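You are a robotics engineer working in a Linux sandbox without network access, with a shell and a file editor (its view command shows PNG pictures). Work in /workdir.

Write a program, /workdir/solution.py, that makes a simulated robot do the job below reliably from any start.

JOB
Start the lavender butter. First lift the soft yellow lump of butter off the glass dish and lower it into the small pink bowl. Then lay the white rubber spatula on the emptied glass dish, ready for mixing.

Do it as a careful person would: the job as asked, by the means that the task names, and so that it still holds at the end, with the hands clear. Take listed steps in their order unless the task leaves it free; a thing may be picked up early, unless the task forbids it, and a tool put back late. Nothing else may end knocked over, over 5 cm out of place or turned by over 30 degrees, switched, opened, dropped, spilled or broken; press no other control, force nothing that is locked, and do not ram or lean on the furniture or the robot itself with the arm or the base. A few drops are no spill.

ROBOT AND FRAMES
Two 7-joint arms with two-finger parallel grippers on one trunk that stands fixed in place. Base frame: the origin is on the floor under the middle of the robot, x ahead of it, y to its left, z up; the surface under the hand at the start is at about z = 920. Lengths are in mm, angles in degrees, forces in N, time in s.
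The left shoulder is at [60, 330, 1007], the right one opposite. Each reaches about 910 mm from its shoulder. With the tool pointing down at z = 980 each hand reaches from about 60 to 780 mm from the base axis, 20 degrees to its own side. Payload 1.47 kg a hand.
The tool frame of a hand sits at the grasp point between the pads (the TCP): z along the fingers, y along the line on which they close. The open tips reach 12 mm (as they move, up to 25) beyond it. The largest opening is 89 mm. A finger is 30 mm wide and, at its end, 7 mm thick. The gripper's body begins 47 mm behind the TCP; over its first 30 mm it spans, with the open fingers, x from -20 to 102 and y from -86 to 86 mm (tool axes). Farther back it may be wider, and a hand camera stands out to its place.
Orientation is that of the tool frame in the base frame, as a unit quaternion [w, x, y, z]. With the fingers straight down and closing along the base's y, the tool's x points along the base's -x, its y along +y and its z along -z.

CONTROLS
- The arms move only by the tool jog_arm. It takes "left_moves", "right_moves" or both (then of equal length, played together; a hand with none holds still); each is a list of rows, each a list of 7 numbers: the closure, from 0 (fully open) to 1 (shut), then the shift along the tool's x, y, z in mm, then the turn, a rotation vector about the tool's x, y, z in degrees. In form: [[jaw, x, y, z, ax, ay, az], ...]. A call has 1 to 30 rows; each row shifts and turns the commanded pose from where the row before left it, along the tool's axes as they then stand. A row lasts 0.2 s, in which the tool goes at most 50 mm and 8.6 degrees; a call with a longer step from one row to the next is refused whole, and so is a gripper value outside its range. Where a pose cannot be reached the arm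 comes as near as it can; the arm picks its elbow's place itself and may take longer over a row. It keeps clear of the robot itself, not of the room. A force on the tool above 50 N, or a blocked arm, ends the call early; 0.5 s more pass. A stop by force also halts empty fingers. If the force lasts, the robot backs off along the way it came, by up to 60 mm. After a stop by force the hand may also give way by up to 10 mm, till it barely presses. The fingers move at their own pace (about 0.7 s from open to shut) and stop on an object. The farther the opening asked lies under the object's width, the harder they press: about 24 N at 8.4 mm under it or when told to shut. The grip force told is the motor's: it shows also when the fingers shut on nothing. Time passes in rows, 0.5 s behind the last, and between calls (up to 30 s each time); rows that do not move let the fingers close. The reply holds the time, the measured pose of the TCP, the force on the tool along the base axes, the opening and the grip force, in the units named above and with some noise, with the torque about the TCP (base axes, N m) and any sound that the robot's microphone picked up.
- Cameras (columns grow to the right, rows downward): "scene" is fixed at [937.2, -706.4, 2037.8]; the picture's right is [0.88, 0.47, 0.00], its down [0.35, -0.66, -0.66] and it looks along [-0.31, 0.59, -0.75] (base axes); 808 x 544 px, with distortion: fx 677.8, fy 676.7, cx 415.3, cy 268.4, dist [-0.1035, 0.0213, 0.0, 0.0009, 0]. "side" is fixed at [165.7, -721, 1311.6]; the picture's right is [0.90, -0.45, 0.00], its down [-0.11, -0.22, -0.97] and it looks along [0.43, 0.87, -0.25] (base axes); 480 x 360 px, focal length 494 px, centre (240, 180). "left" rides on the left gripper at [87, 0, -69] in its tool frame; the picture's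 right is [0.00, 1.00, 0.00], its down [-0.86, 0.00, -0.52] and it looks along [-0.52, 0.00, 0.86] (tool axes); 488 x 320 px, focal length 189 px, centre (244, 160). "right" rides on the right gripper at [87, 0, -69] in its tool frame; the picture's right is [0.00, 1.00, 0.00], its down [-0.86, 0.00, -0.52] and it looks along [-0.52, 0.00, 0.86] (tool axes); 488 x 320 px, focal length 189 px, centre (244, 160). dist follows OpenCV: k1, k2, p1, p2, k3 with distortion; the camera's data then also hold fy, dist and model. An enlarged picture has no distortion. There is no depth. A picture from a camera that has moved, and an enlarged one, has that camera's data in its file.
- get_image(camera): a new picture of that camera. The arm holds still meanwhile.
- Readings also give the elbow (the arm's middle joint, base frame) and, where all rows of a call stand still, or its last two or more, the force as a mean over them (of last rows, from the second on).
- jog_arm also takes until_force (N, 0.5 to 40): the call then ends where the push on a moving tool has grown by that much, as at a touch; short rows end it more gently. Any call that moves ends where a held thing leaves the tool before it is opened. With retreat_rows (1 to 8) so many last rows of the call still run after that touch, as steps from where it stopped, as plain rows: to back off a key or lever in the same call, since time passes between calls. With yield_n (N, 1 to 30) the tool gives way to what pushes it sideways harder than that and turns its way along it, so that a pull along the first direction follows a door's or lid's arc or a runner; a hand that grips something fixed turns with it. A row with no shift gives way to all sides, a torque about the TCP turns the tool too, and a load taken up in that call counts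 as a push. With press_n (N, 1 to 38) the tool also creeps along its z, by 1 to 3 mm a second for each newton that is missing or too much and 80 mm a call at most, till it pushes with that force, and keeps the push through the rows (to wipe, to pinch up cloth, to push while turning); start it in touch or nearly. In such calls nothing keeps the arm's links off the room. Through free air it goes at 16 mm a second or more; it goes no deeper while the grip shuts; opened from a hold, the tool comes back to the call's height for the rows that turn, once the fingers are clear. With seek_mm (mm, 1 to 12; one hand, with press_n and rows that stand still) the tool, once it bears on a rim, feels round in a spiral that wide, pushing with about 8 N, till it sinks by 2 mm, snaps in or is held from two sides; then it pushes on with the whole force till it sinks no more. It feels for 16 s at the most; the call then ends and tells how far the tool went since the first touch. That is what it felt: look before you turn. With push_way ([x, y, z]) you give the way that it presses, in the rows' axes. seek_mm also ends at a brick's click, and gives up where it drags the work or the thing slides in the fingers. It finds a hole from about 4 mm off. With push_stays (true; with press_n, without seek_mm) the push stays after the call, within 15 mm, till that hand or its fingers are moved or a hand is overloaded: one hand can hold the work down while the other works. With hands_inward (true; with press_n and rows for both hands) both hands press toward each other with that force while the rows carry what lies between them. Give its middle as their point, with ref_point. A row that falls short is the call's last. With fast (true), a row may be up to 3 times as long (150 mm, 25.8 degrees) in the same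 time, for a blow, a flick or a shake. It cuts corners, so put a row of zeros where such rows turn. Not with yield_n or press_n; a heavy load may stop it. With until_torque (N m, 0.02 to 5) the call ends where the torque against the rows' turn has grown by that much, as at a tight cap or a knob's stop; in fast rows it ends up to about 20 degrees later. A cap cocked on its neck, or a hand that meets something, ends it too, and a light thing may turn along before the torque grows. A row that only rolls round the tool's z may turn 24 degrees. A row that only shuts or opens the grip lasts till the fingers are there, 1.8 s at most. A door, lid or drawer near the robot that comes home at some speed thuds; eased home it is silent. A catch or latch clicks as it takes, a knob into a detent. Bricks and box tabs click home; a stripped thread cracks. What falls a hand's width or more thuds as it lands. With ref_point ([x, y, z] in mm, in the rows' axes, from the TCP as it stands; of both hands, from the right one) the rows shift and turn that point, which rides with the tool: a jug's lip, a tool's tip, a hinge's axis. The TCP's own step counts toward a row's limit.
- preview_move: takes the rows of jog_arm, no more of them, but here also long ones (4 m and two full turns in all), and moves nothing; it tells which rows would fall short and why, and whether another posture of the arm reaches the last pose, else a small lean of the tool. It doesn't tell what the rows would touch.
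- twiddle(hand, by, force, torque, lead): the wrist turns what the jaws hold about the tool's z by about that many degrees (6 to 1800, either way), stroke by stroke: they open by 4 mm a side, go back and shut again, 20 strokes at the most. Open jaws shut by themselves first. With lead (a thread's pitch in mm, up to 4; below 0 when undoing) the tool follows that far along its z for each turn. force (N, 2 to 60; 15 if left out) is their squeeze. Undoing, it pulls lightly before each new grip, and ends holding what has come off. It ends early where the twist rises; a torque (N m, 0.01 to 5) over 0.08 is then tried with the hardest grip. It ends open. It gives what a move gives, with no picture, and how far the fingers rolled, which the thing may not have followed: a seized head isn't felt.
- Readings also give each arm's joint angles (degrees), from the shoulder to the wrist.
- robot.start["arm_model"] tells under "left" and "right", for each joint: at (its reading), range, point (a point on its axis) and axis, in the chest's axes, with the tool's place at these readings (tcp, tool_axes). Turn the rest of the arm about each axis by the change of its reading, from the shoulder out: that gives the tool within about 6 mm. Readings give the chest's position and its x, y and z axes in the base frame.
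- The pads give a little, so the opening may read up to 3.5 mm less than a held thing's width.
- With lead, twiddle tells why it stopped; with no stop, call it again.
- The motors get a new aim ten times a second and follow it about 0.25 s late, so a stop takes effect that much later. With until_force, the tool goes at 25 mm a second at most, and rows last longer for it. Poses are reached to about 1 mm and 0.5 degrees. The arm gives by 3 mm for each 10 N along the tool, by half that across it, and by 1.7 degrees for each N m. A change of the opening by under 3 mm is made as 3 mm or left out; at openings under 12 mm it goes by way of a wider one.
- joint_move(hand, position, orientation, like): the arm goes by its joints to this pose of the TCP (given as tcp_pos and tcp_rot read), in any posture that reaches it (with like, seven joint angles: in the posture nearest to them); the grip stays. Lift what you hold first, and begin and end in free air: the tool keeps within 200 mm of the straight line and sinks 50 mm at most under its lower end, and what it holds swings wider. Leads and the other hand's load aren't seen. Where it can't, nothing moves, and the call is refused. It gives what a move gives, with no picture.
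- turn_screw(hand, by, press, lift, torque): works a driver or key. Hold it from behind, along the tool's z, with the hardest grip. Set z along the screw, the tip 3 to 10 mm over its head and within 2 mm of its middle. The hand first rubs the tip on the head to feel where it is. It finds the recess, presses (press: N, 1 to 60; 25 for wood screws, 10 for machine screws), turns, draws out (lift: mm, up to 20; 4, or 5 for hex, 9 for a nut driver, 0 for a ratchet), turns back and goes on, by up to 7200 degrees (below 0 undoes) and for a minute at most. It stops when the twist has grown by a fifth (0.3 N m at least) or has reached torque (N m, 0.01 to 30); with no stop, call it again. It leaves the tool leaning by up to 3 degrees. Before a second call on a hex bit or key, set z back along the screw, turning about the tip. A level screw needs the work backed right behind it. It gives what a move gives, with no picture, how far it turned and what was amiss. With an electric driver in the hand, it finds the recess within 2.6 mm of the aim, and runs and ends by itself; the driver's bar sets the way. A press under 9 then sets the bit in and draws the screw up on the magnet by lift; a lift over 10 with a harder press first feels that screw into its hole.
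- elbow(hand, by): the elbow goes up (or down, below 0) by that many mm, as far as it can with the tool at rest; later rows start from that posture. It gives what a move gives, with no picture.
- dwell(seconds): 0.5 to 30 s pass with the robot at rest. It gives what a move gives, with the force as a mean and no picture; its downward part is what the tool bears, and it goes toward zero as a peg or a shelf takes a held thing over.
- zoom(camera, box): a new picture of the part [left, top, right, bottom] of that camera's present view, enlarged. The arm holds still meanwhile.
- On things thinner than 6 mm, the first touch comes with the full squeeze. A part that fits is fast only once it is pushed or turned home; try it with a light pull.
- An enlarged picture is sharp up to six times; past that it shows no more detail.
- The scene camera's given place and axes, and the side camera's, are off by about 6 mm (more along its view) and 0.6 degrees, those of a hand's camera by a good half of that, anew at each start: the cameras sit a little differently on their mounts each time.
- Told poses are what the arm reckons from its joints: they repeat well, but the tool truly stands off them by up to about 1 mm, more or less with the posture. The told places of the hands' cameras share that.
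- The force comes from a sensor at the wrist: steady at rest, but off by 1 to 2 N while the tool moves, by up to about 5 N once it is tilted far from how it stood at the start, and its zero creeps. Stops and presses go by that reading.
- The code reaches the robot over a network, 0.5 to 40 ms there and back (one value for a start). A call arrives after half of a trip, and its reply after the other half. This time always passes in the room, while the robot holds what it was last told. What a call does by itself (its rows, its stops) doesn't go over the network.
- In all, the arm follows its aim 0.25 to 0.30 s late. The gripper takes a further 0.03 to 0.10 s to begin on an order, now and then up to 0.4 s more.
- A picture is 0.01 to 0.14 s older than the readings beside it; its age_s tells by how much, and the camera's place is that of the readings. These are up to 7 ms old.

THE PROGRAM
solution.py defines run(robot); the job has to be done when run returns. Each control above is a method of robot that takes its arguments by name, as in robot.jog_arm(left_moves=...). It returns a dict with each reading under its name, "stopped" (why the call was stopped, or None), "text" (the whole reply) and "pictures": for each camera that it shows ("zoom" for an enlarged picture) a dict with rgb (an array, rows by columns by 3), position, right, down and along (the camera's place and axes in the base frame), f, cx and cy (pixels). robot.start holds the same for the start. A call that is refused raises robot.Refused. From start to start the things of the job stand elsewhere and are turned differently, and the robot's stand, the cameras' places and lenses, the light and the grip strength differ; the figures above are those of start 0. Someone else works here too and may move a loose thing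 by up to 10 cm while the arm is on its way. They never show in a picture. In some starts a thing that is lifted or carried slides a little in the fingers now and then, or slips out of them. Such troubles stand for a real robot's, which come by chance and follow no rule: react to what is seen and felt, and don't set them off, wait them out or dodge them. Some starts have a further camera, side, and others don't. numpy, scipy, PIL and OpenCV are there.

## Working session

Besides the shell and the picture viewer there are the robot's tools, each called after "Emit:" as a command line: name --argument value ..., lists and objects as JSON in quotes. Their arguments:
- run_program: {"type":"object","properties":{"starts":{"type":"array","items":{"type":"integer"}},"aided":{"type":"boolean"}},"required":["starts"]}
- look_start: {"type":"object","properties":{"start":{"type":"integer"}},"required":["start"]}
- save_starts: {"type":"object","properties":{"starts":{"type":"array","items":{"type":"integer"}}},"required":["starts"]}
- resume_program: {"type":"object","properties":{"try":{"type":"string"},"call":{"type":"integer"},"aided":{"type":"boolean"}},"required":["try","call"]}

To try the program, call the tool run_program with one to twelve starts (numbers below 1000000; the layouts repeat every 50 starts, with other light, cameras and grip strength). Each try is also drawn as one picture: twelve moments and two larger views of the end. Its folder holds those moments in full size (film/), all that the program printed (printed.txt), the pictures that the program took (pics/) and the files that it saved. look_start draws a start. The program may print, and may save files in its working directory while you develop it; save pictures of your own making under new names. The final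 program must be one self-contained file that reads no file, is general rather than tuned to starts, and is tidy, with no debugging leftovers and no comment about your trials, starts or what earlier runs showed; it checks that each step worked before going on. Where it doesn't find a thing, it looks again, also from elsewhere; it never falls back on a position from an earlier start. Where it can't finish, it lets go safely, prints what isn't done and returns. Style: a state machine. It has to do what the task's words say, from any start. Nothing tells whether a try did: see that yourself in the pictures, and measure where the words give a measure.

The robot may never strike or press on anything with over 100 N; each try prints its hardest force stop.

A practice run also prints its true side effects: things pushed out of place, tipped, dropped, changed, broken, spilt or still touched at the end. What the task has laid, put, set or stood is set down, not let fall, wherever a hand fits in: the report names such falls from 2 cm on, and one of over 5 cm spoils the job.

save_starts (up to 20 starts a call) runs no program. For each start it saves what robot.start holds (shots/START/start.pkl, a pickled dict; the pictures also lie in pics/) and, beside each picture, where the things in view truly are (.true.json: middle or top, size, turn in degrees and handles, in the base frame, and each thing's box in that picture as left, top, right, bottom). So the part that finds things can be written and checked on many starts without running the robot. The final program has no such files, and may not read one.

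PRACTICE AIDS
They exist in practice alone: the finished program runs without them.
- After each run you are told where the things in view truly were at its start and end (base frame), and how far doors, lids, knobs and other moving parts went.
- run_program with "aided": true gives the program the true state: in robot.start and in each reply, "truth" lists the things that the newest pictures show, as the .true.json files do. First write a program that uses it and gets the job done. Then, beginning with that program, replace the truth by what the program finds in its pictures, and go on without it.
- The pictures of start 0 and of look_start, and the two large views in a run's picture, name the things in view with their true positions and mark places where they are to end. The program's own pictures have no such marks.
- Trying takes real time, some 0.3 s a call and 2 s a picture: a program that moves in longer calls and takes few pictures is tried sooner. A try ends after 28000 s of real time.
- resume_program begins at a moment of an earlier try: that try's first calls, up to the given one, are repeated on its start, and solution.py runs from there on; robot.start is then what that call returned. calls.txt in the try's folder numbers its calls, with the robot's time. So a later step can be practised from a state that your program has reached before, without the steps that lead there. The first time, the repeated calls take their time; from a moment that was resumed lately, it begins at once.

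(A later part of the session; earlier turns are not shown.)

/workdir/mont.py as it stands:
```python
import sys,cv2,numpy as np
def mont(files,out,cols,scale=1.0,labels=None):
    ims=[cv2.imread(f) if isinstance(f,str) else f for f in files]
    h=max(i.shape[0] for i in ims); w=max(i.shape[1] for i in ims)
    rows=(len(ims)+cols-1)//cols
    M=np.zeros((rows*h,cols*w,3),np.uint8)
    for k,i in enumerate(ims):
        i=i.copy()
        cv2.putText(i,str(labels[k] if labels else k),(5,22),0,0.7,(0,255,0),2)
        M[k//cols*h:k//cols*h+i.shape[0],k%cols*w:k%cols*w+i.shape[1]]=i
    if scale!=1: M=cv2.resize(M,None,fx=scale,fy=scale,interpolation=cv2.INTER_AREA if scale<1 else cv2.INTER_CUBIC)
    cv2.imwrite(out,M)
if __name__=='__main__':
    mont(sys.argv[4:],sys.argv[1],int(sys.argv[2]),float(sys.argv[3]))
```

View /workdir/v/a.png

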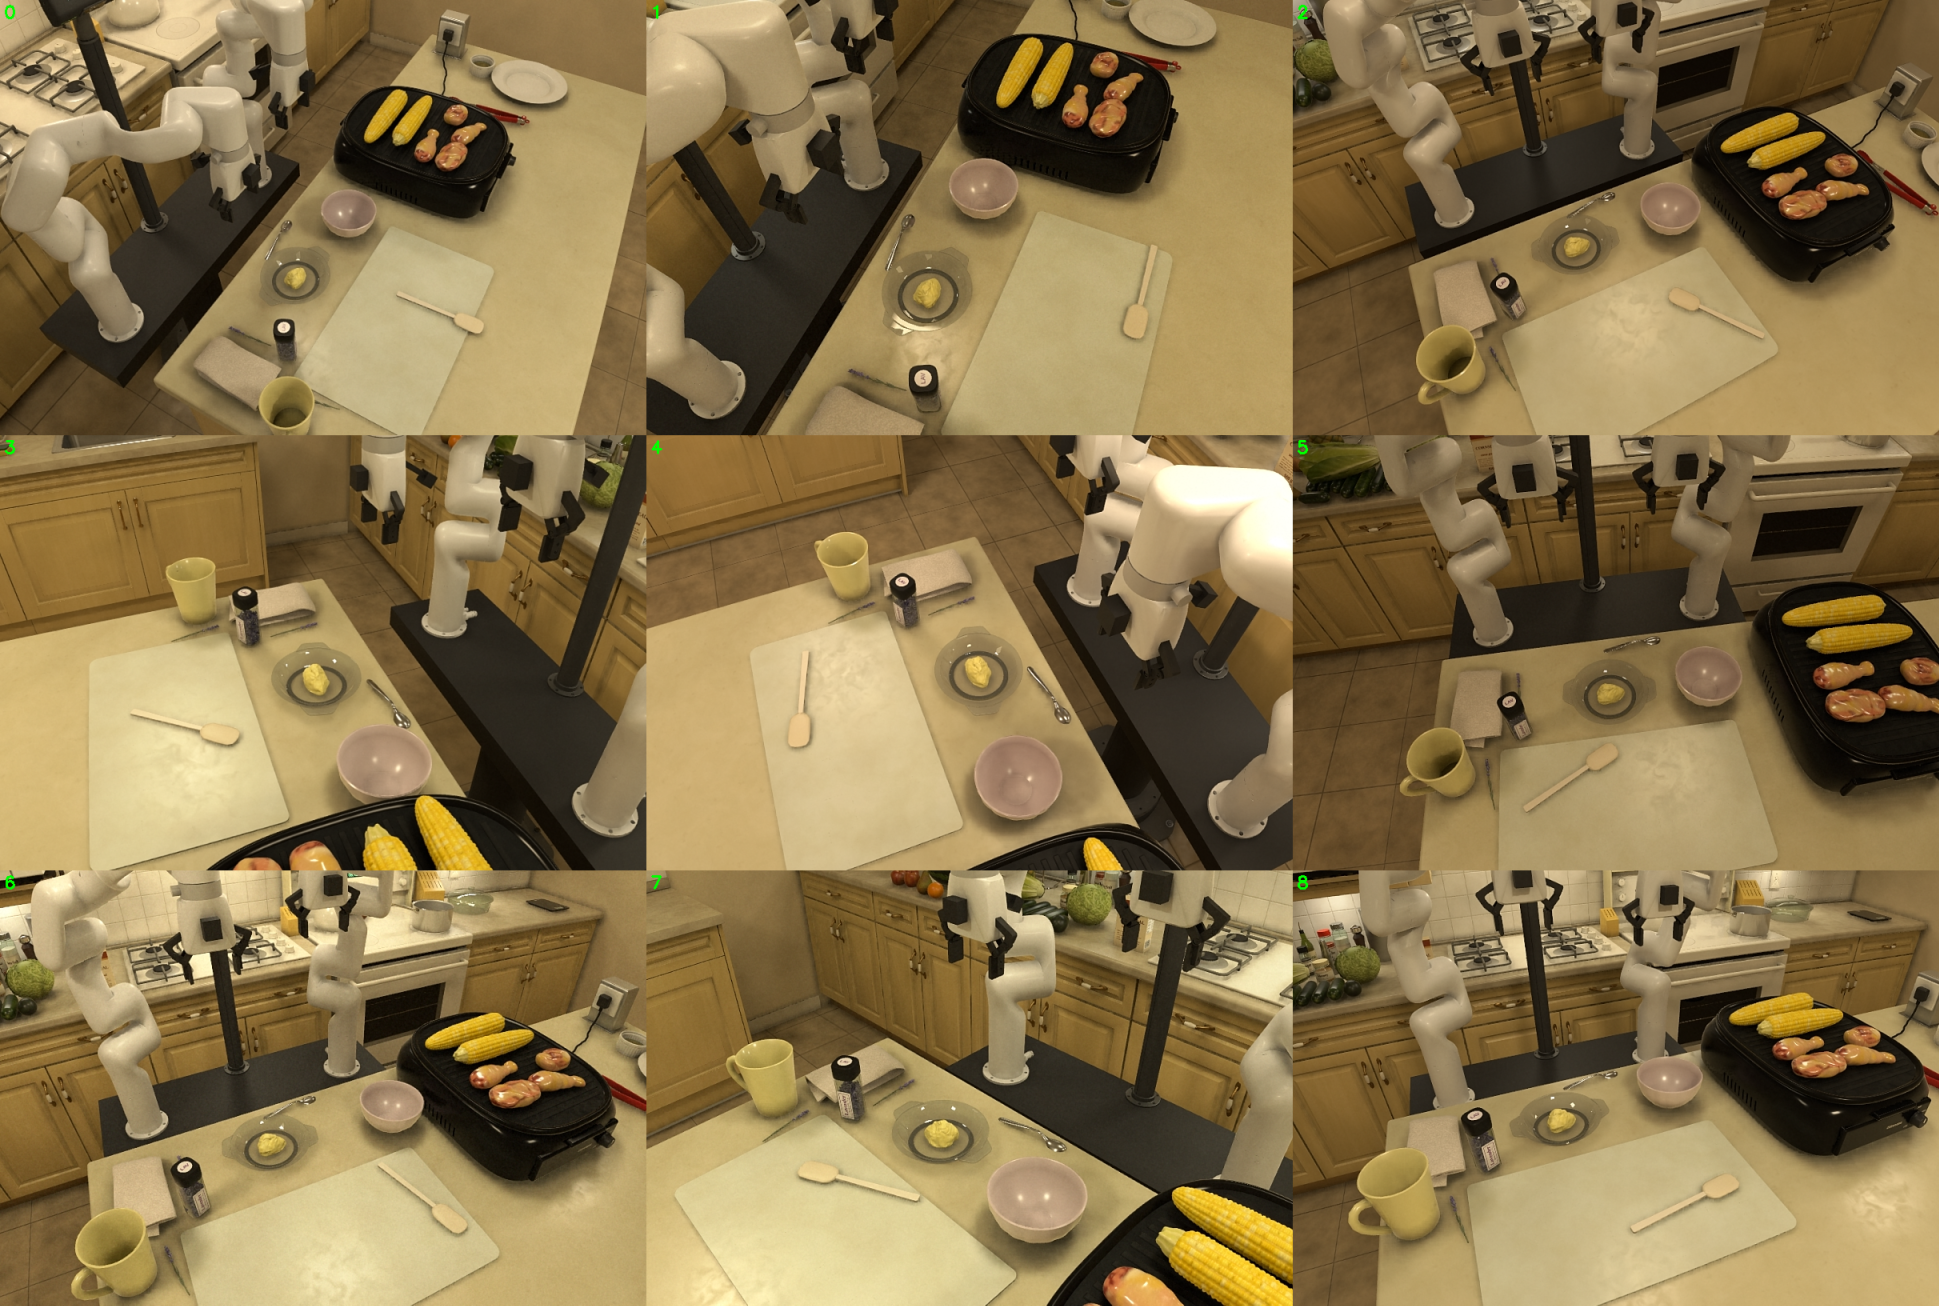

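```bash
cd /workdir; cat > tbl.py <<'E'
import json,pickle,glob,os
for s in sorted(int(x) for x in os.listdir('shots')):
    d=pickle.load(open(f'shots/{s}/start.pkl','rb'))
    T={}
    for f in glob.glob(f'shots/{s}/pics/*.true.json'):
        for t in json.load(open(f))['things']: T.setdefault(t['name'],t)
    f=lambda n:(T[n]['centre'][:2],T[n].get('yaw')) if n in T else None
    print(s,len(d['pictures']),'but',f('butter lump')[0],'dish',f('glass dish'),'bowl',f('small bowl'),'spat',f('rubber spatula'),'jar',f('jar cap')[0], d['pictures']['right']['f'],d['pictures']['left']['f'])
E
python3 tbl.py; python3 mont.py v/a.png 4 1 $(for i in 0 1 2 3 4 5 6 7 8 9 10 11; do echo shots/$i/pics/000_right.png; done)
```

```text
0 4 but [486.0, -76.0] dish ([485.0, -74.0], 76.0) bowl ([519.0, 145.0], 172.0) spat ([835.0, 11.0], 1.0) jar [575.0, -259.0] 189.1 189.1
1 4 but [436.0, -26.0] dish ([435.0, -24.0], 76.0) bowl ([452.0, 223.0], -99.0) spat ([824.0, 145.0], -90.0) jar [525.0, -209.0] 189.1 189.1
2 4 but [486.0, -76.0] dish ([485.0, -74.0], 76.0) bowl ([518.0, 165.0], -68.0) spat ([784.0, 125.0], -146.0) jar [575.0, -259.0] 189.1 189.1
3 4 but [536.0, -26.0] dish ([535.0, -24.0], 76.0) bowl ([514.0, 244.0], -12.0) spat ([798.0, 1.0], 143.0) jar [625.0, -209.0] 189.1 189.1
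4 4 but [486.0, -76.0] dish ([485.0, -74.0], 76.0) bowl ([513.0, 175.0], -17.0) spat ([827.0, -149.0], 75.0) jar [575.0, -259.0] 189.1 189.1
5 4 but [466.0, -10.0] dish ([465.0, -8.0], 84.0) bowl ([484.0, 208.0], 90.0) spat ([648.0, -109.0], 118.0) jar [525.0, -209.0] 189.1 189.1
6 4 but [486.0, -76.0] dish ([485.0, -74.0], 76.0) bowl ([532.0, 205.0], -88.0) spat ([741.0, 141.0], 14.0) jar [575.0, -259.0] 189.1 189.1
7 4 but [503.0, -85.0] dish ([504.0, -87.0], -87.0) bowl ([534.0, 158.0], 90.0) spat ([677.0, -100.0], -63.0) jar [575.0, -259.0] 189.1 189.1
8 4 but [515.0, -99.0] dish ([514.0, -97.0], 90.0) bowl ([520.0, 154.0], -167.0) spat ([804.0, 46.0], 97.0) jar [575.0, -259.0] 189.1 189.1
9 4 but [486.0, -26.0] dish ([485.0, -24.0], 76.0) bowl ([494.0, 226.0], 8.0) spat ([782.0, -103.0], -55.0) jar [575.0, -209.0] 189.1 189.1
10 4 but [486.0, -76.0] dish ([485.0, -74.0], 76.0) bowl ([525.0, 199.0], 88.0) spat ([798.0, -33.0], -170.0) jar [575.0, -259.0] 189.1 189.1
11 4 but [536.0, -76.0] dish ([535.0, -74.0], 76.0) bowl ([568.0, 177.0], 21.0) spat ([785.0, 2.0], 83.0) jar [625.0, -259.0] 189.1 189.1
12 4 but [486.0, -76.0] dish ([485.0, -74.0], 76.0) bowl ([411.0, 197.0], 177.0) spat ([867.0, -120.0], -84.0) jar [575.0, -259.0] 189.1 189.1
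13 4 but [486.0, -76.0] dish ([485.0, -74.0], 76.0) bowl ([501.0, 179.0], 75.0) spat ([796.0, 102.0], 21.0) jar [575.0, -259.0] 189.1 189.1
14 4 but [486.0, -76.0] dish ([485.0, -74.0], 76.0) bowl ([512.0, 178.0], 160.0) spat ([863.0, 43.0], 110.0) jar [575.0, -259.0] 189.1 189.1
15 4 but [536.0, -26.0] dish ([535.0, -24.0], 76.0) bowl ([584.0, 208.0], 90.0) spat ([861.0, 62.0], 119.0) jar [625.0, -209.0] 189.1 189.1
16 4 but [436.0, -26.0] dish ([435.0, -24.0], 76.0) bowl ([467.0, 192.0], -88.0) spat ([690.0, -40.0], 98.0) jar [525.0, -209.0] 189.1 189.1
17 4 but [436.0, -26.0] dish ([435.0, -24.0], 76.0) bowl ([480.0, 186.0], 176.0) spat ([793.0, 91.0], 66.0) jar [525.0, -209.0] 189.1 189.1
18 4 but [536.0, -26.0] dish ([535.0, -24.0], 76.0) bowl ([573.0, 242.0], 175.0) spat ([741.0, -65.0], -94.0) jar [625.0, -209.0] 189.1 189.1
19 4 but [486.0, -76.0] dish ([485.0, -74.0], 76.0) bowl ([510.0, 167.0], -29.0) spat ([771.0, 168.0], -178.0) jar [575.0, -259.0] 189.1 189.1
20 4 but [486.0, -76.0] dish ([485.0, -74.0], 76.0) bowl ([540.0, 199.0], -88.0) spat ([788.0, 123.0], -85.0) jar [575.0, -259.0] 189.1 189.1
21 4 but [486.0, -26.0] dish ([485.0, -24.0], 76.0) bowl ([534.0, 208.0], 90.0) spat ([660.0, -9.0], 92.0) jar [575.0, -209.0] 189.1 189.1
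22 4 but [486.0, -26.0] dish ([485.0, -24.0], 76.0) bowl ([516.0, 220.0], 90.0) spat ([857.0, 164.0], -53.0) jar [575.0, -209.0] 189.1 189.1
23 4 but [499.0, -66.0] dish ([500.0, -68.0], -90.0) bowl ([514.0, 162.0], -62.0) spat ([784.0, -36.0], -114.0) jar [575.0, -259.0] 189.1 189.1
24 4 but [506.0, -76.0] dish ([505.0, -74.0], 88.0) bowl ([534.0, 158.0], 90.0) spat ([801.0, -82.0], -38.0) jar [575.0, -259.0] 189.1 189.1
25 4 but [486.0, -76.0] dish ([485.0, -74.0], 76.0) bowl ([526.0, 168.0], -79.0) spat ([777.0, -32.0], -20.0) jar [575.0, -259.0] 189.1 189.1
26 4 but [586.0, -76.0] dish ([585.0, -74.0], 76.0) bowl ([536.0, 190.0], -100.0) spat ([880.0, 142.0], 21.0) jar [675.0, -259.0] 189.1 189.1
27 4 but [536.0, -76.0] dish ([535.0, -74.0], 76.0) bowl ([584.0, 158.0], 90.0) spat ([877.0, -152.0], 163.0) jar [625.0, -259.0] 189.1 189.1
28 4 but [519.0, -54.0] dish ([518.0, -52.0], 94.0) bowl ([534.0, 158.0], 90.0) spat ([753.0, 93.0], 133.0) jar [575.0, -259.0] 189.1 189.1
29 4 but [436.0, -26.0] dish ([435.0, -24.0], 76.0) bowl ([484.0, 208.0], 90.0) spat ([673.0, 40.0], 131.0) jar [525.0, -209.0] 189.1 189.1
```

View /workdir/v/a.png

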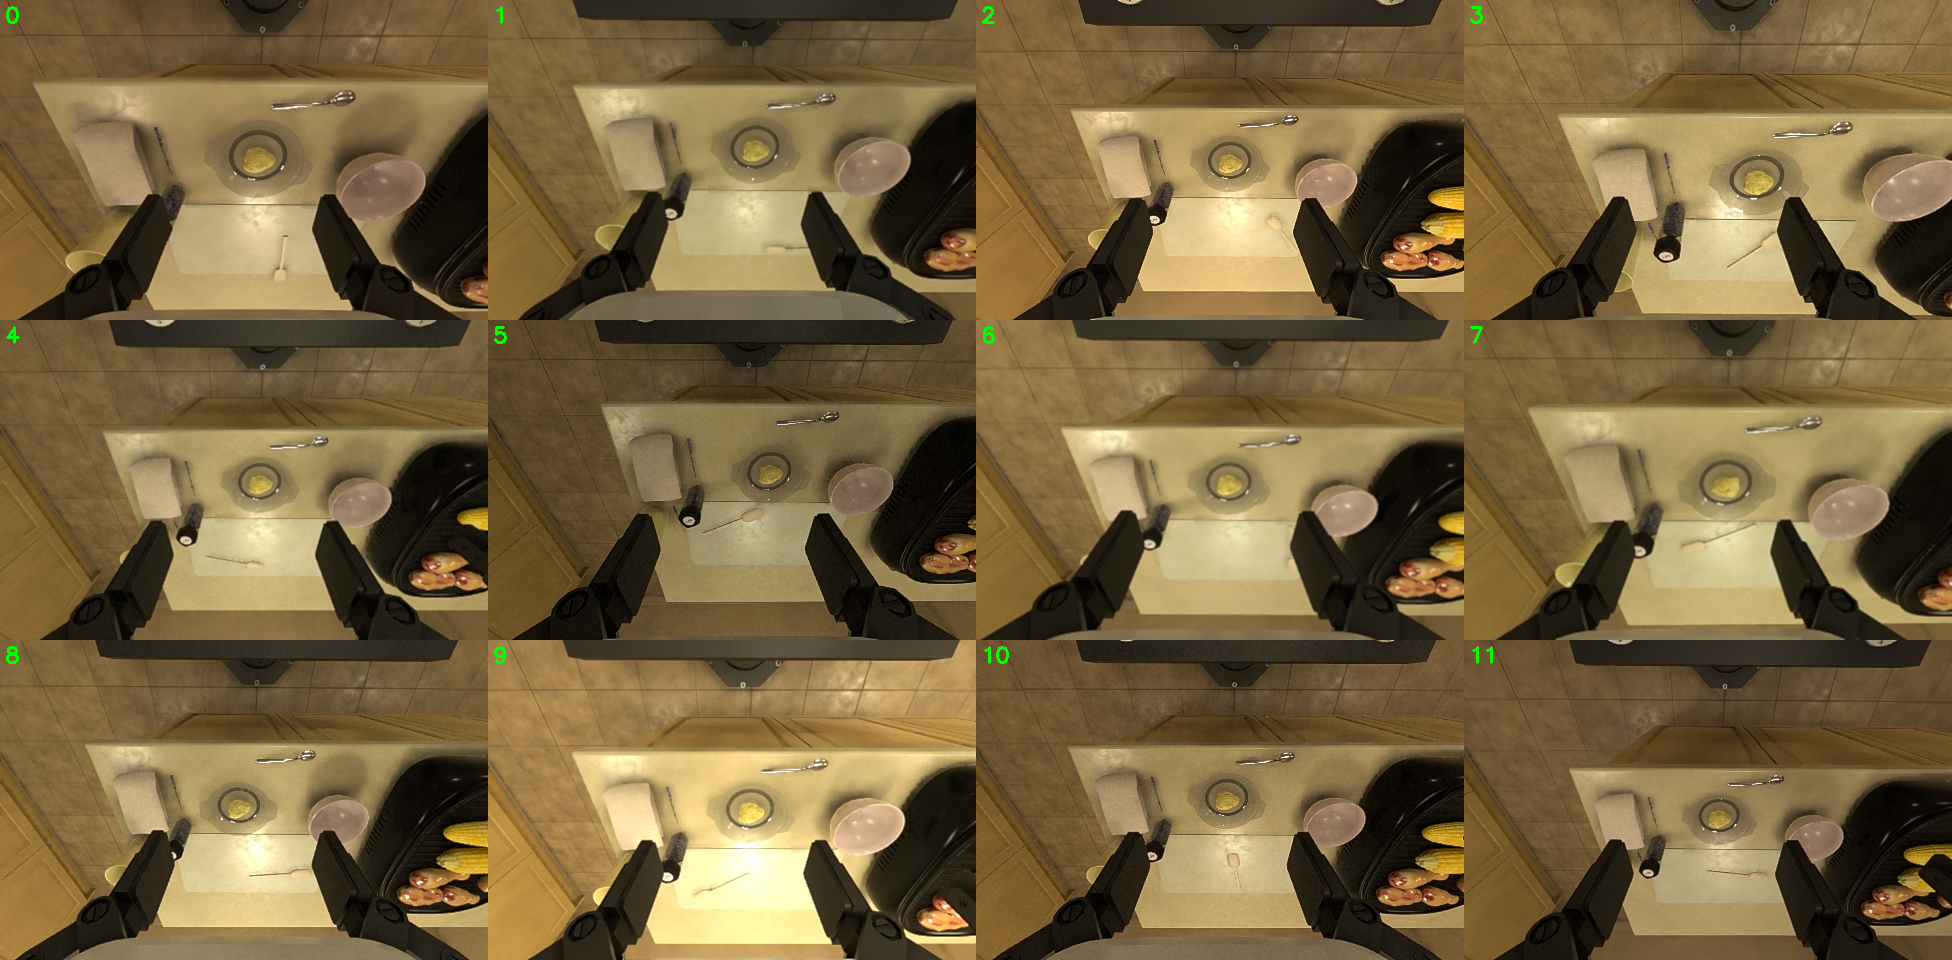

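```bash
cd /workdir; python3 - <<'E'
import json,glob
seen=set()
for f in sorted(glob.glob('shots/*/pics/*.true.json')):
    j=json.load(open(f))
    for k in j:
        if k not in seen: seen.add(k); print('KEY',k)
    for t in j['things']:
        key=(t['name'],tuple(t))
        if key not in seen: seen.add(key); print(f,t)
E
python3 - <<'E'
import cv2,json,sys
sys.path.insert(0,'/workdir')
from mont import mont
ims=[]
for s in [0,3,7,8,14,11]:
  for c in ['side']:
    im=cv2.imread(f'/workdir/shots/{s}/pics/000_{c}.png'); ims.append(im)
mont(ims,'/workdir/v/a.png',3,1.3)
E
```

```text
KEY time_s
KEY things
shots/0/pics/000_left.true.json {'name': 'butter lump', 'centre': [486.0, -76.0, 938.0], 'corners': [[467.0, -97.0, 930.0], [498.0, -104.0, 937.0], [498.0, -51.0, 936.0], [479.0, -46.0, 930.0]], 'top_z': 968.0, 'box': [137, 138, 167, 160]}
shots/0/pics/000_left.true.json {'name': 'pink bowl', 'top': [519.0, 145.0, 927.0], 'size': [51.0, 51.0], 'yaw': 172.0}
shots/0/pics/000_left.true.json {'name': 'rubber spatula', 'centre': [835.0, 11.0, 928.0], 'size': [220.0, 42.0, 9.0], 'yaw': 1.0, 'tilt': 1, 'foot_top_z': [922.0, 934.0], 'box': [197, 218, 212, 262]}
shots/0/pics/000_left.true.json {'name': 'glass dish', 'centre': [485.0, -74.0, 935.0], 'size': [208.0, 170.0, 31.0], 'yaw': 76.0, 'tilt': 0, 'foot_top_z': [920.0, 951.0], 'box': [99, 115, 195, 182]}
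shots/0/pics/000_left.true.json {'name': 'jar cap', 'centre': [575.0, -259.0, 1032.0], 'size': [46.0, 44.0, 27.0], 'yaw': 117.0, 'tilt': 0, 'foot_top_z': [1018.0, 1045.0], 'box': [37, 194, 74, 219]}
shots/0/pics/000_left.true.json {'name': 'teaspoon', 'centre': [375.0, 17.0, 928.0], 'size': [147.0, 28.0, 16.0], 'yaw': -83.0, 'tilt': 1, 'foot_top_z': [919.0, 936.0], 'box': [150, 90, 219, 107]}
shots/0/pics/000_left.true.json {'name': 'lavender sprig', 'centre': [473.0, -262.0, 924.0], 'size': [114.0, 8.0, 9.0], 'yaw': -176.0, 'tilt': 0, 'foot_top_z': [920.0, 929.0], 'box': [57, 119, 85, 162]}
shots/0/pics/000_left.true.json {'name': 'lavender jar', 'centre': [575.0, -259.0, 976.0], 'size': [41.0, 41.0, 112.0], 'yaw': 117.0, 'tilt': 0, 'foot_top_z': [920.0, 1032.0], 'box': [53, 171, 102, 205]}
shots/0/pics/000_left.true.json {'name': 'small bowl', 'centre': [519.0, 145.0, 957.0], 'size': [145.0, 141.0, 74.0], 'yaw': 172.0, 'tilt': 0, 'foot_top_z': [920.0, 994.0], 'box': [211, 143, 278, 202]}
shots/0/pics/000_left.true.json {'name': 'dish towel', 'centre': [499.0, -354.0, 938.0], 'corners': [[412.0, -306.0, 925.0], [421.0, -398.0, 953.0], [589.0, -407.0, 934.0], [587.0, -302.0, 936.0]], 'top_z': 960.0, 'own_corners': [[574.0, -317.0, 934.0], [573.0, -388.0, 927.0], [592.0, -387.0, 939.0], [604.0, -340.0, 926.0]], 'lies_open': 0.2, 'box': [0, 114, 74, 187]}
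shots/0/pics/000_left.true.json {'name': 'corn cob', 'centre': [478.0, 448.0, 1077.0], 'size': [242.0, 56.0, 56.0], 'yaw': -90.0, 'tilt': 2, 'foot_top_z': [1045.0, 1108.0], 'box': [352, 173, 488, 209]}
shots/0/pics/000_left.true.json {'name': 'chicken drumstick', 'centre': [629.0, 396.0, 1066.0], 'corners': [[608.0, 463.0, 1061.0], [617.0, 343.0, 1061.0], [653.0, 348.0, 1061.0], [637.0, 466.0, 1060.0]], 'top_z': 1088.0, 'box': [356, 230, 400, 250]}
shots/0/pics/000_right.true.json {'name': 'jar cap', 'centre': [575.0, -259.0, 1032.0], 'size': [46.0, 44.0, 27.0], 'yaw': 117.0, 'tilt': 0, 'foot_top_z': [1018.0, 1045.0]}
shots/0/pics/000_right.true.json {'name': 'corn cob', 'centre': [478.0, 448.0, 1077.0], 'size': [242.0, 56.0, 56.0], 'yaw': -90.0, 'tilt': 2, 'foot_top_z': [1045.0, 1108.0]}
shots/0/pics/000_right.true.json {'name': 'lavender sprig', 'centre': [683.0, -325.0, 924.0], 'size': [114.0, 8.0, 9.0], 'yaw': -170.0, 'tilt': 0, 'foot_top_z': [920.0, 929.0]}
shots/16/pics/000_left.true.json {'name': 'grill plate', 'centre': [542.0, 528.0, 1048.0], 'size': [360.0, 462.0, 16.0], 'yaw': 90.0, 'tilt': 0, 'foot_top_z': [1040.0, 1056.0], 'box': [303, 103, 488, 279]}
shots/16/pics/000_left.true.json {'name': 'chicken thigh', 'centre': [652.0, 441.0, 1065.0], 'corners': [[618.0, 407.0, 1068.0], [655.0, 384.0, 1068.0], [679.0, 484.0, 1060.0], [639.0, 490.0, 1060.0]], 'top_z': 1086.0, 'box': [317, 252, 326, 269]}
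shots/21/pics/000_left.true.json {'name': 'large mug', 'centre': [676.0, -360.0, 982.0], 'size': [145.0, 104.0, 124.0], 'yaw': -54.0, 'tilt': 0, 'foot_top_z': [920.0, 1044.0], 'box': [0, 194, 69, 254]}
shots/21/pics/000_right.true.json {'name': 'chicken drumstick', 'centre': [629.0, 446.0, 1066.0], 'corners': [[608.0, 513.0, 1061.0], [617.0, 393.0, 1061.0], [653.0, 398.0, 1061.0], [637.0, 516.0, 1060.0]], 'top_z': 1088.0}
shots/27/pics/000_left.true.json {'name': 'rubber spatula', 'centre': [877.0, -152.0, 928.0], 'size': [220.0, 42.0, 9.0], 'yaw': 163.0, 'tilt': 1, 'foot_top_z': [922.0, 934.0]}
shots/4/pics/000_scene.true.json {'name': 'chicken thigh', 'centre': [702.0, 391.0, 1065.0], 'corners': [[669.0, 357.0, 1068.0], [705.0, 334.0, 1068.0], [730.0, 434.0, 1060.0], [689.0, 440.0, 1060.0]], 'top_z': 1086.0}
```

View /workdir/v/a.png

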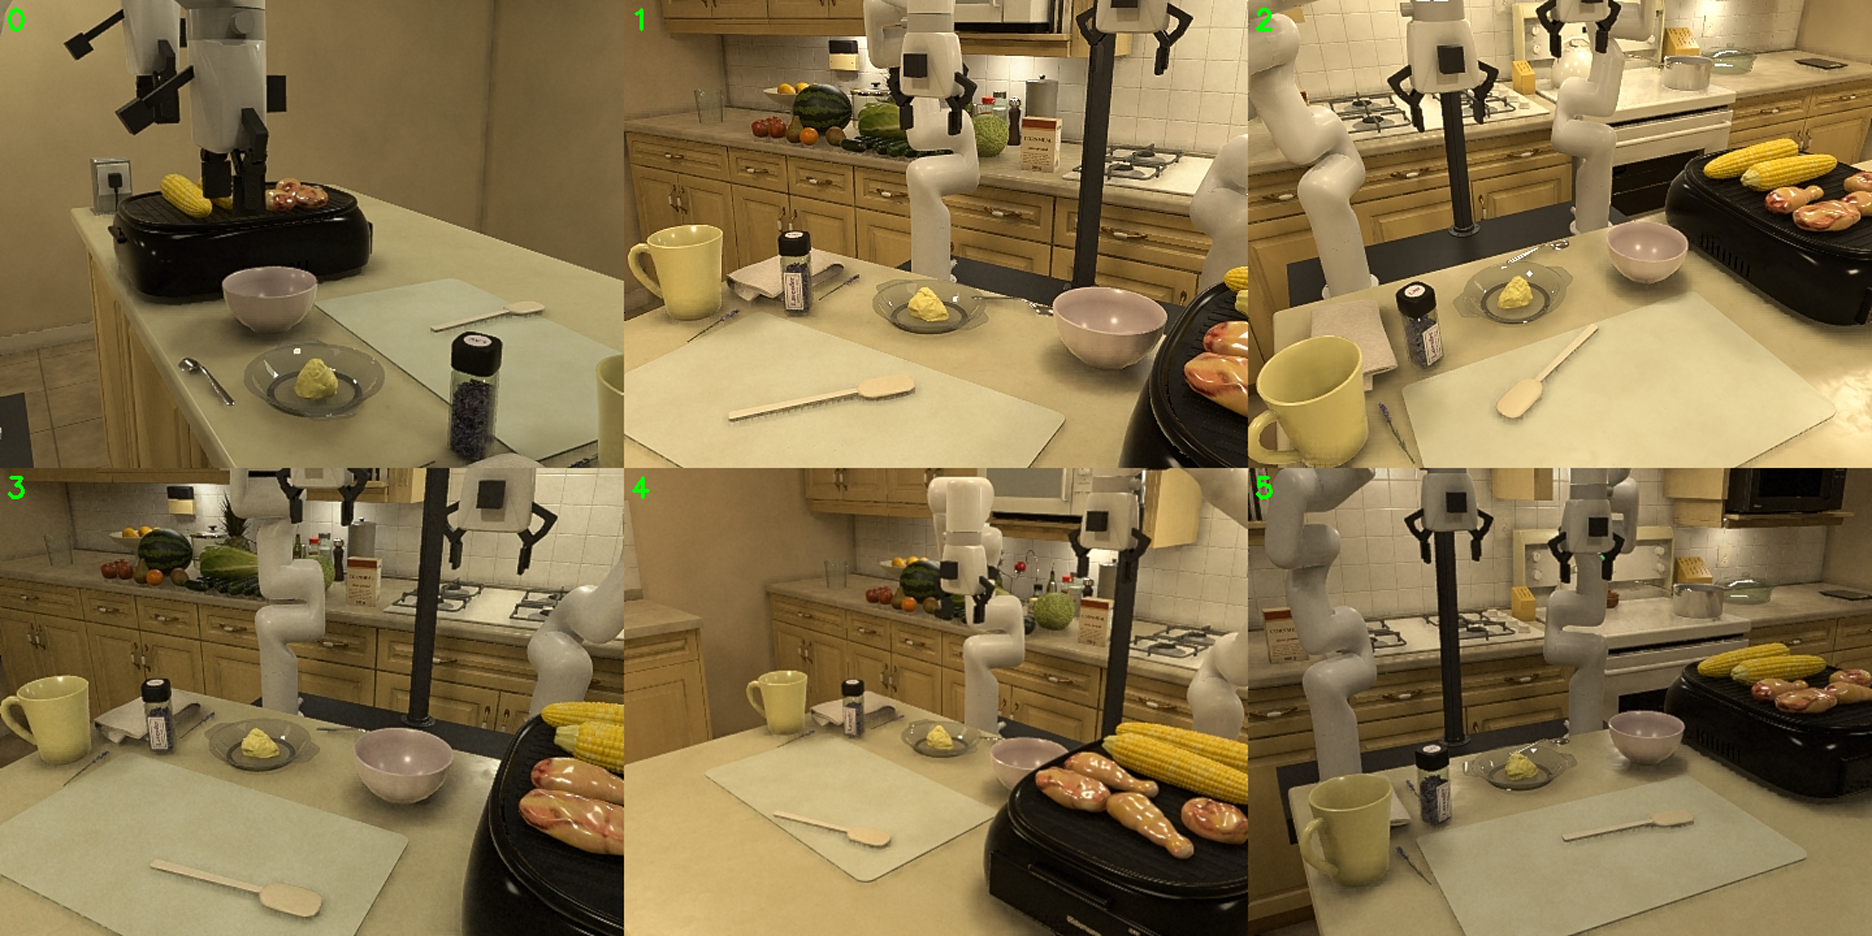

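```bash
cd /workdir; cat > lib0.py <<'E'
import numpy as np, cv2, pickle
from scipy.spatial.transform import Rotation as Rot

def rot(q): return Rot.from_quat([q[1],q[2],q[3],q[0]]).as_matrix()
def quat(R):
    x,y,z,w=Rot.from_matrix(R).as_quat(); return [float(w),float(x),float(y),float(z)]
def down(yaw,pitch=0,roll=0):
    """tool x at yaw (deg); pitch>0 leans fingers toward tool x"""
    a=np.radians(yaw)
    R=np.array([[np.cos(a),np.sin(a),0],[np.sin(a),-np.cos(a),0],[0,0,-1.]])
    return R@Rot.from_euler('y',pitch,degrees=True).as_matrix()@Rot.from_euler('x',roll,degrees=True).as_matrix()
class Arm:
    def __init__(s,robot,side):
        s.r=robot; s.side=side; s.last=robot.start; s.jaw=0.
    def pose(s): return np.array(s.last[s.side+'_tcp_pos']),rot(s.last[s.side+'_tcp_rot'])
    def rows(s,p,R,step=35,turn=7,jaw=None):
        p0,R0=s.pose(); rv=Rot.from_matrix(R0.T@R).as_rotvec()
        n=max(1,int(np.ceil(max(np.linalg.norm(p-p0)/step,np.degrees(np.linalg.norm(rv))/turn))))
        out=[];Rk=R0
        for k in range(n):
            out.append([s.jaw,*map(float,Rk.T@(p-p0)/n),*map(float,np.degrees(rv)/n)])
            Rk=Rk@Rot.from_rotvec(rv/n).as_matrix()
        return out
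    def jog(s,rows,**k):
        for i in range(0,len(rows),30):
            s.last=s.r.jog_arm(**{s.side+'_moves':rows[i:i+30]},**k)
            if s.last['stopped']: break
        return s.last
    def go(s,p,R,step=35,turn=7,**k):
        p=np.array(p,float)
        r=s.jog(s.rows(p,R,step,turn),**k)
        p1,R1=s.pose()
        print('go',s.side,p.round(1),'err',(p1-p).round(1),round(np.degrees(Rot.from_matrix(R1.T@R).magnitude()),2),'F',r[s.side+'_force'],'w',r[s.side+'_width'],r[s.side+'_finger_force'],r['stopped'],'q',r[s.side+'_joint angles'],'t',r['t'])
        return r
    def grip(s,j,n=1):
        s.jaw=float(j); r=s.jog([[s.jaw,0,0,0,0,0,0]]*n)
        print('grip',round(j,3),'w',r[s.side+'_width'],'ff',r[s.side+'_finger_force'],'F',r[s.side+'_force'],r['stopped'],'t',r['t']); return r
def project(c,P):
    P=np.atleast_2d(P)-c['position']; z=P@c['along']; x=P@c['right']/z; y=P@c['down']/z
    if c.get('dist') is not None:
        k1,k2,p1,p2,k3=c['dist']; r2=x*x+y*y; d=1+k1*r2+k2*r2**2+k3*r2**3
        x,y=x*d+2*p1*x*y+p2*(r2+2*x*x),y*d+p1*(r2+2*y*y)+2*p2*x*y
    return np.stack([c['cx']+c['f']*x,c['cy']+c.get('fy',c['f'])*y],-1)
def zoom_at(robot,name,c,P,half):
    u,v=project(c,P)[0]; d=(np.array(P)-c['position'])@c['along']; h=half*c['f']/d
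    H,W=c['rgb'].shape[:2]
    box=[int(max(0,u-h*1.3)),int(max(0,v-h)),int(min(W,u+h*1.3)),int(min(H,v+h))]
    try: return robot.zoom(camera=name,box=box)['pictures']['zoom']
    except robot.Refused as e: print('refused',e)
def truth(r,name):
    for t in r['truth']:
        if t['name']==name: return t
E
cat lib0.py > solution.py; cat >> solution.py <<'E'

def run(robot):
    S=robot.start
    print(type(S['truth']), [t['name'] for t in S['truth']] if isinstance(S['truth'],list) else S['truth'].keys())
    b=truth(S,'butter lump')['centre']; sp=truth(S,'rubber spatula')['centre']; bo=truth(S,'small bowl')['centre']
    P=S['pictures']
    z=zoom_at(robot,'side',P['side'],b,45); print({k:(v.shape if k=='rgb' else v) for k,v in z.items()})
    zoom_at(robot,'side',P['side'],b,100)
    zoom_at(robot,'scene',P['scene'],b,100)
    zoom_at(robot,'side',P['side'],sp,100)
    zoom_at(robot,'scene',P['scene'],sp,120)
    L=Arm(robot,'left'); R=Arm(robot,'right')
    r=R.go([300,-400,1250],down(180))
    print(r['text']); print(r.keys(), list(r['pictures']))
    L.go([b[0],b[1]+30,1150],down(270))
    r=robot.get_image(camera='left'); print(r['text']); print(r.keys())
    zoom_at(robot,'left',r['pictures']['left'],b,100)
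    L.go([b[0],b[1],1040],down(270))
    r=robot.get_image(camera='left')
    zoom_at(robot,'left',r['pictures']['left'],b,45)
    for j in (0,0.5,0.8,1):
        L.grip(j)
        robot.get_image(camera='left')
        zoom_at(robot,'side',P['side'],[b[0],b[1],1070],110)
    L.grip(0)
    L.go([b[0]+80,b[1]+30,1150],down(270))
    L.go([sp[0]-60,sp[1],1100],down(360,30))
    r=robot.get_image(camera='left')
    zoom_at(robot,'left',r['pictures']['left'],sp,120)
    p=robot.preview_move(left_moves=[[0,300,0,0,0,0,0]]); print(p.keys()); print(p['text'])
    p=robot.preview_move(left_moves=[[0,-30,0,0,0,0,0]]); print(p.keys()); print(p['text'])
E
```

```text
(no output)
```

Emit:
run_program --starts '[7]' --aided true

```text
start 7: the program ran to its end; ended at 18 s after 31 calls; force stops 0; side effects: none; picture: runs/003_start7/film.png
truly, at the start (base frame, mm): butter lump middle [503.0, -85.0, 938.0]; pink bowl top [534.0, 158.0, 927.0], turned 90.0 degrees; rubber spatula middle [677.0, -100.0, 928.0], turned -63.0 degrees; glass dish middle [504.0, -87.0, 935.0], turned -87.0 degrees; jar cap middle [575.0, -259.0, 1032.0], turned 117.0 degrees; lavender sprig middle [473.0, -262.0, 924.0], turned -176.0 degrees; teaspoon middle [375.0, 17.0, 928.0], turned -83.0 degrees; lavender jar middle [575.0, -259.0, 976.0], turned 117.0 degrees; dish towel middle [499.0, -354.0, 938.0], its own corners [[574.0, -317.0, 934.0], [573.0, -388.0, 927.0], [592.0, -387.0, 939.0], [604.0, -339.0, 926.0]], 20% lying open; small bowl middle [534.0, 158.0, 957.0], turned 90.0 degrees; corn cob middle [478.0, 448.0, 1077.0], turned -90.0 degrees
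truly, at the end (base frame, mm): butter lump middle [503.0, -85.0, 938.0]; pink bowl top [534.0, 158.0, 927.0], turned 90.0 degrees; rubber spatula middle [677.0, -100.0, 928.0], turned -63.0 degrees; glass dish middle [504.0, -87.0, 935.0], turned -87.0 degrees; jar cap middle [575.0, -259.0, 1032.0], turned 117.0 degrees; lavender jar middle [575.0, -259.0, 976.0], turned 117.0 degrees; cutting board middle [766.0, -52.0, 922.0], turned 89.0 degrees; lavender sprig middle [473.0, -262.0, 924.0], turned -176.0 degrees; lavender sprig middle [683.0, -325.0, 924.0], turned -170.0 degrees; small bowl middle [534.0, 158.0, 957.0], turned 90.0 degrees; dish towel middle [499.0, -354.0, 938.0], its own corners [[574.0, -317.0, 934.0], [573.0, -388.0, 927.0], [592.0, -387.0, 939.0], [604.0, -339.0, 926.0]], 20% lying open; large mug middle [676.0, -410.0, 982.0], turned -54.0 degrees; teaspoon middle [375.0, 17.0, 928.0], turned -83.0 degrees
] 0.28 F [0.1, 0.0, -0.1] w 89.0 0.0 None q [51.6, -42.6, -28.2, 95.1, -22.0, 121.8, -162.1] t 2.4
t: 2.4
left_tcp_pos: [282.4, 152.7, 1285.1]
left_tcp_rot: [0.0, 0.0, 1.0, 0.001]
left_force: [-0.2, 0.0, 0.0]
left_ft_torque: [0.01, -0.04, 0.0]
left_width: 89.0
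left_finger_force: 0.0
left_joint angles: [52.9, -21.1, -8.6, 82.0, -3.6, 118.9, -136.9]
left_elbow: [31.9, 380.0, 1298.9]
right_tcp_pos: [299.1, -400.0, 1249.7]
right_tcp_rot: [0.001, -0.001, 1.0, 0.002]
right_force: [0.1, 0.0, -0.1]
right_ft_torque: [0.02, 0.0, -0.01]
right_width: 89.0
right_finger_force: 0.0
right_joint angles: [51.6, -42.6, -28.2, 95.1, -22.0, 121.8, -162.1]
right_elbow: [-23.0, -474.0, 1253.9]
right joints allow a turn about the tool's z of: [360.0, -60.0]
chest position: [-0.2, 0.2, 1007.0]
chest axes: [[1.0, 0.0, 0.0], [0.0, 1.0, -0.0002], [0.0, 0.0002, 1.0]]
dict_keys(['stopped', 'text', 't', 'left_tcp_pos', 'left_tcp_rot', 'left_force', 'left_ft_torque', 'left_width', 'left_finger_force', 'left_joint angles', 'left_elbow', 'right_tcp_pos', 'right_tcp_rot', 'right_force', 'right_ft_torque', 'right_width', 'right_finger_force', 'right_joint angles', 'right_elbow', "right joints allow a turn about the tool's z of", 'chest position', 'chest axes', 'truth', 'pictures']) []
go left [ 503.  -55. 1150.] err [ 0.4 -0.6 -1.3] 0.28 F [-0.2, 0.0, -0.4] w 89.0 0.1 None q [45.0, 33.4, -8.9, 40.2, 5.2, 106.5, -51.2] t 5.7
taken
dict_keys(['stopped', 'text', 'taken', 'truth', 'pictures'])
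go left [ 503.  -85. 1040.] err [-1.7  0.2  0.9] 0.2 F [0.0, -0.1, -0.2] w 89.0 0.1 None q [48.4, 27.7, -7.7, 67.7, 3.6, 84.9, -48.9] t 7.3
grip 0 w 89.0 ff 0.1 F [-0.1, 0.0, 0.0] None t 8.1
grip 0.5 w 44.2 ff 0.1 F [-0.4, -0.1, 0.1] None t 9.4
grip 0.8 w 17.9 ff 0.1 F [-0.3, -0.1, 0.0] None t 10.6
grip 1 w 0.0 ff 21.9 F [-0.3, -0.1, 0.0] None t 11.8
grip 0 w 89.0 ff 0.2 F [-0.3, -0.1, 0.1] None t 13.3
go left [ 583.  -55. 1150.] err [-36.8 -12.9 -49. ] 0.11 F [0.1, 0.1, -0.1] w 89.0 0.1 None q [40.7, 49.2, -6.6, 21.2, 5.3, 109.7, -51.8] t 14.7
go left [ 617. -100. 1100.] err [0.6 0.6 0.3] 0.36 F [-0.7, 0.2, -0.2] w 89.0 0.0 None q [59.6, 32.2, -25.6, 63.6, -6.3, 63.6, 42.3] t 18.1
dict_keys(['stopped', 'text', 'left hand would fall short', 'truth', 'pictures'])
left hand would fall short: row 1 (row 1: the arm is stretched; short by 247.0 mm and 0.0 degrees; no clear posture reaches the last pose from here)
dict_keys(['stopped', 'text', 'every row is in reach', 'truth', 'pictures'])
every row is in reach
```

```bash
cd /workdir; ls runs/003_start7 runs/003_start7/pics; head -c 1200 runs/003_start7/printed.txt; cat runs/003_start7/calls.txt | cut -c1-150 | head -12; python3 mont.py v/a.png 3 0.8 $(ls runs/003_start7/pics/*zoom*.png | head -7); python3 mont.py v/b.png 3 0.8 $(ls runs/003_start7/pics/*zoom*.png | tail -n +8)
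```

```text
runs/003_start7:
calls.txt
film
film.png
pics
printed.txt
solution.py

runs/003_start7/pics:
000_left.json
000_left.png
000_right.json
000_right.png
000_scene.json
000_scene.png
000_side.json
000_side.png
001_zoom.json
001_zoom.png
002_zoom.json
002_zoom.png
003_zoom.json
003_zoom.png
004_zoom.json
004_zoom.png
005_zoom.json
005_zoom.png
009_left.json
009_left.png
010_zoom.json
010_zoom.png
012_left.json
012_left.png
013_zoom.json
013_zoom.png
015_left.json
015_left.png
016_zoom.json
016_zoom.png
018_left.json
018_left.png
019_zoom.json
019_zoom.png
021_left.json
021_left.png
022_zoom.json
022_zoom.png
025_left.json
025_left.png
026_zoom.json
026_zoom.png
031_left.json
031_left.png
032_zoom.json
032_zoom.png
<class 'list'> ['butter lump', 'pink bowl', 'rubber spatula', 'glass dish', 'jar cap', 'lavender sprig', 'teaspoon', 'lavender jar', 'dish towel', 'small bowl', 'corn cob']
{'position': array([1164.5, -344.5, 1448.9]), 'right': array([0.4564, 0.8898, 0.    ]), 'down': array([ 0.4362, -0.2238, -0.8716]), 'along': array([-0.7755,  0.3978, -0.4902]), 'f': 3509.8, 'cx': 532.5, 'cy': -216.0, 'age_s': 0.021, 'rgb': (360, 480, 3)}
go right [ 300. -400. 1250.] err [-0.9  0.  -0.3] 0.28 F [0.1, 0.0, -0.1] w 89.0 0.0 None q [51.6, -42.6, -28.2, 95.1, -22.0, 121.8, -162.1] t 2.4
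t: 2.4
left_tcp_pos: [282.4, 152.7, 1285.1]
left_tcp_rot: [0.0, 0.0, 1.0, 0.001]
left_force: [-0.2, 0.0, 0.0]
left_ft_torque: [0.01, -0.04, 0.0]
left_width: 89.0
left_finger_force: 0.0
left_joint angles: [52.9, -21.1, -8.6, 82.0, -3.6, 118.9, -136.9]
left_elbow: [31.9, 380.0, 1298.9]
right_tcp_pos: [299.1, -400.0, 1249.7]
right_tcp_rot: [0.001, -0.001, 1.0, 0.002]
right_force: [0.1, 0.0, -0.1]
right_ft_torque: [0.02, 0.0, -0.01]
right_width: 89.0
right_finger_force: 0.0
right_joint angles: [51.6, -42.6, -28.2, 95.1, -22.0, 121.8, -162.1]
right_elbow: [-23.0, -474.0, 1253.9]
right joints allow a turn about the tool's z1 0.1 s zoom
2 0.1 s zoom
3 0.1 s zoom
4 0.2 s zoom
5 0.2 s zoom
6 2.4 s jog_arm
7 5.7 s jog_arm
8 5.8 s get_image
9 5.8 s zoom
10 7.3 s jog_arm
11 7.3 s get_image
12 7.4 s zoom
```

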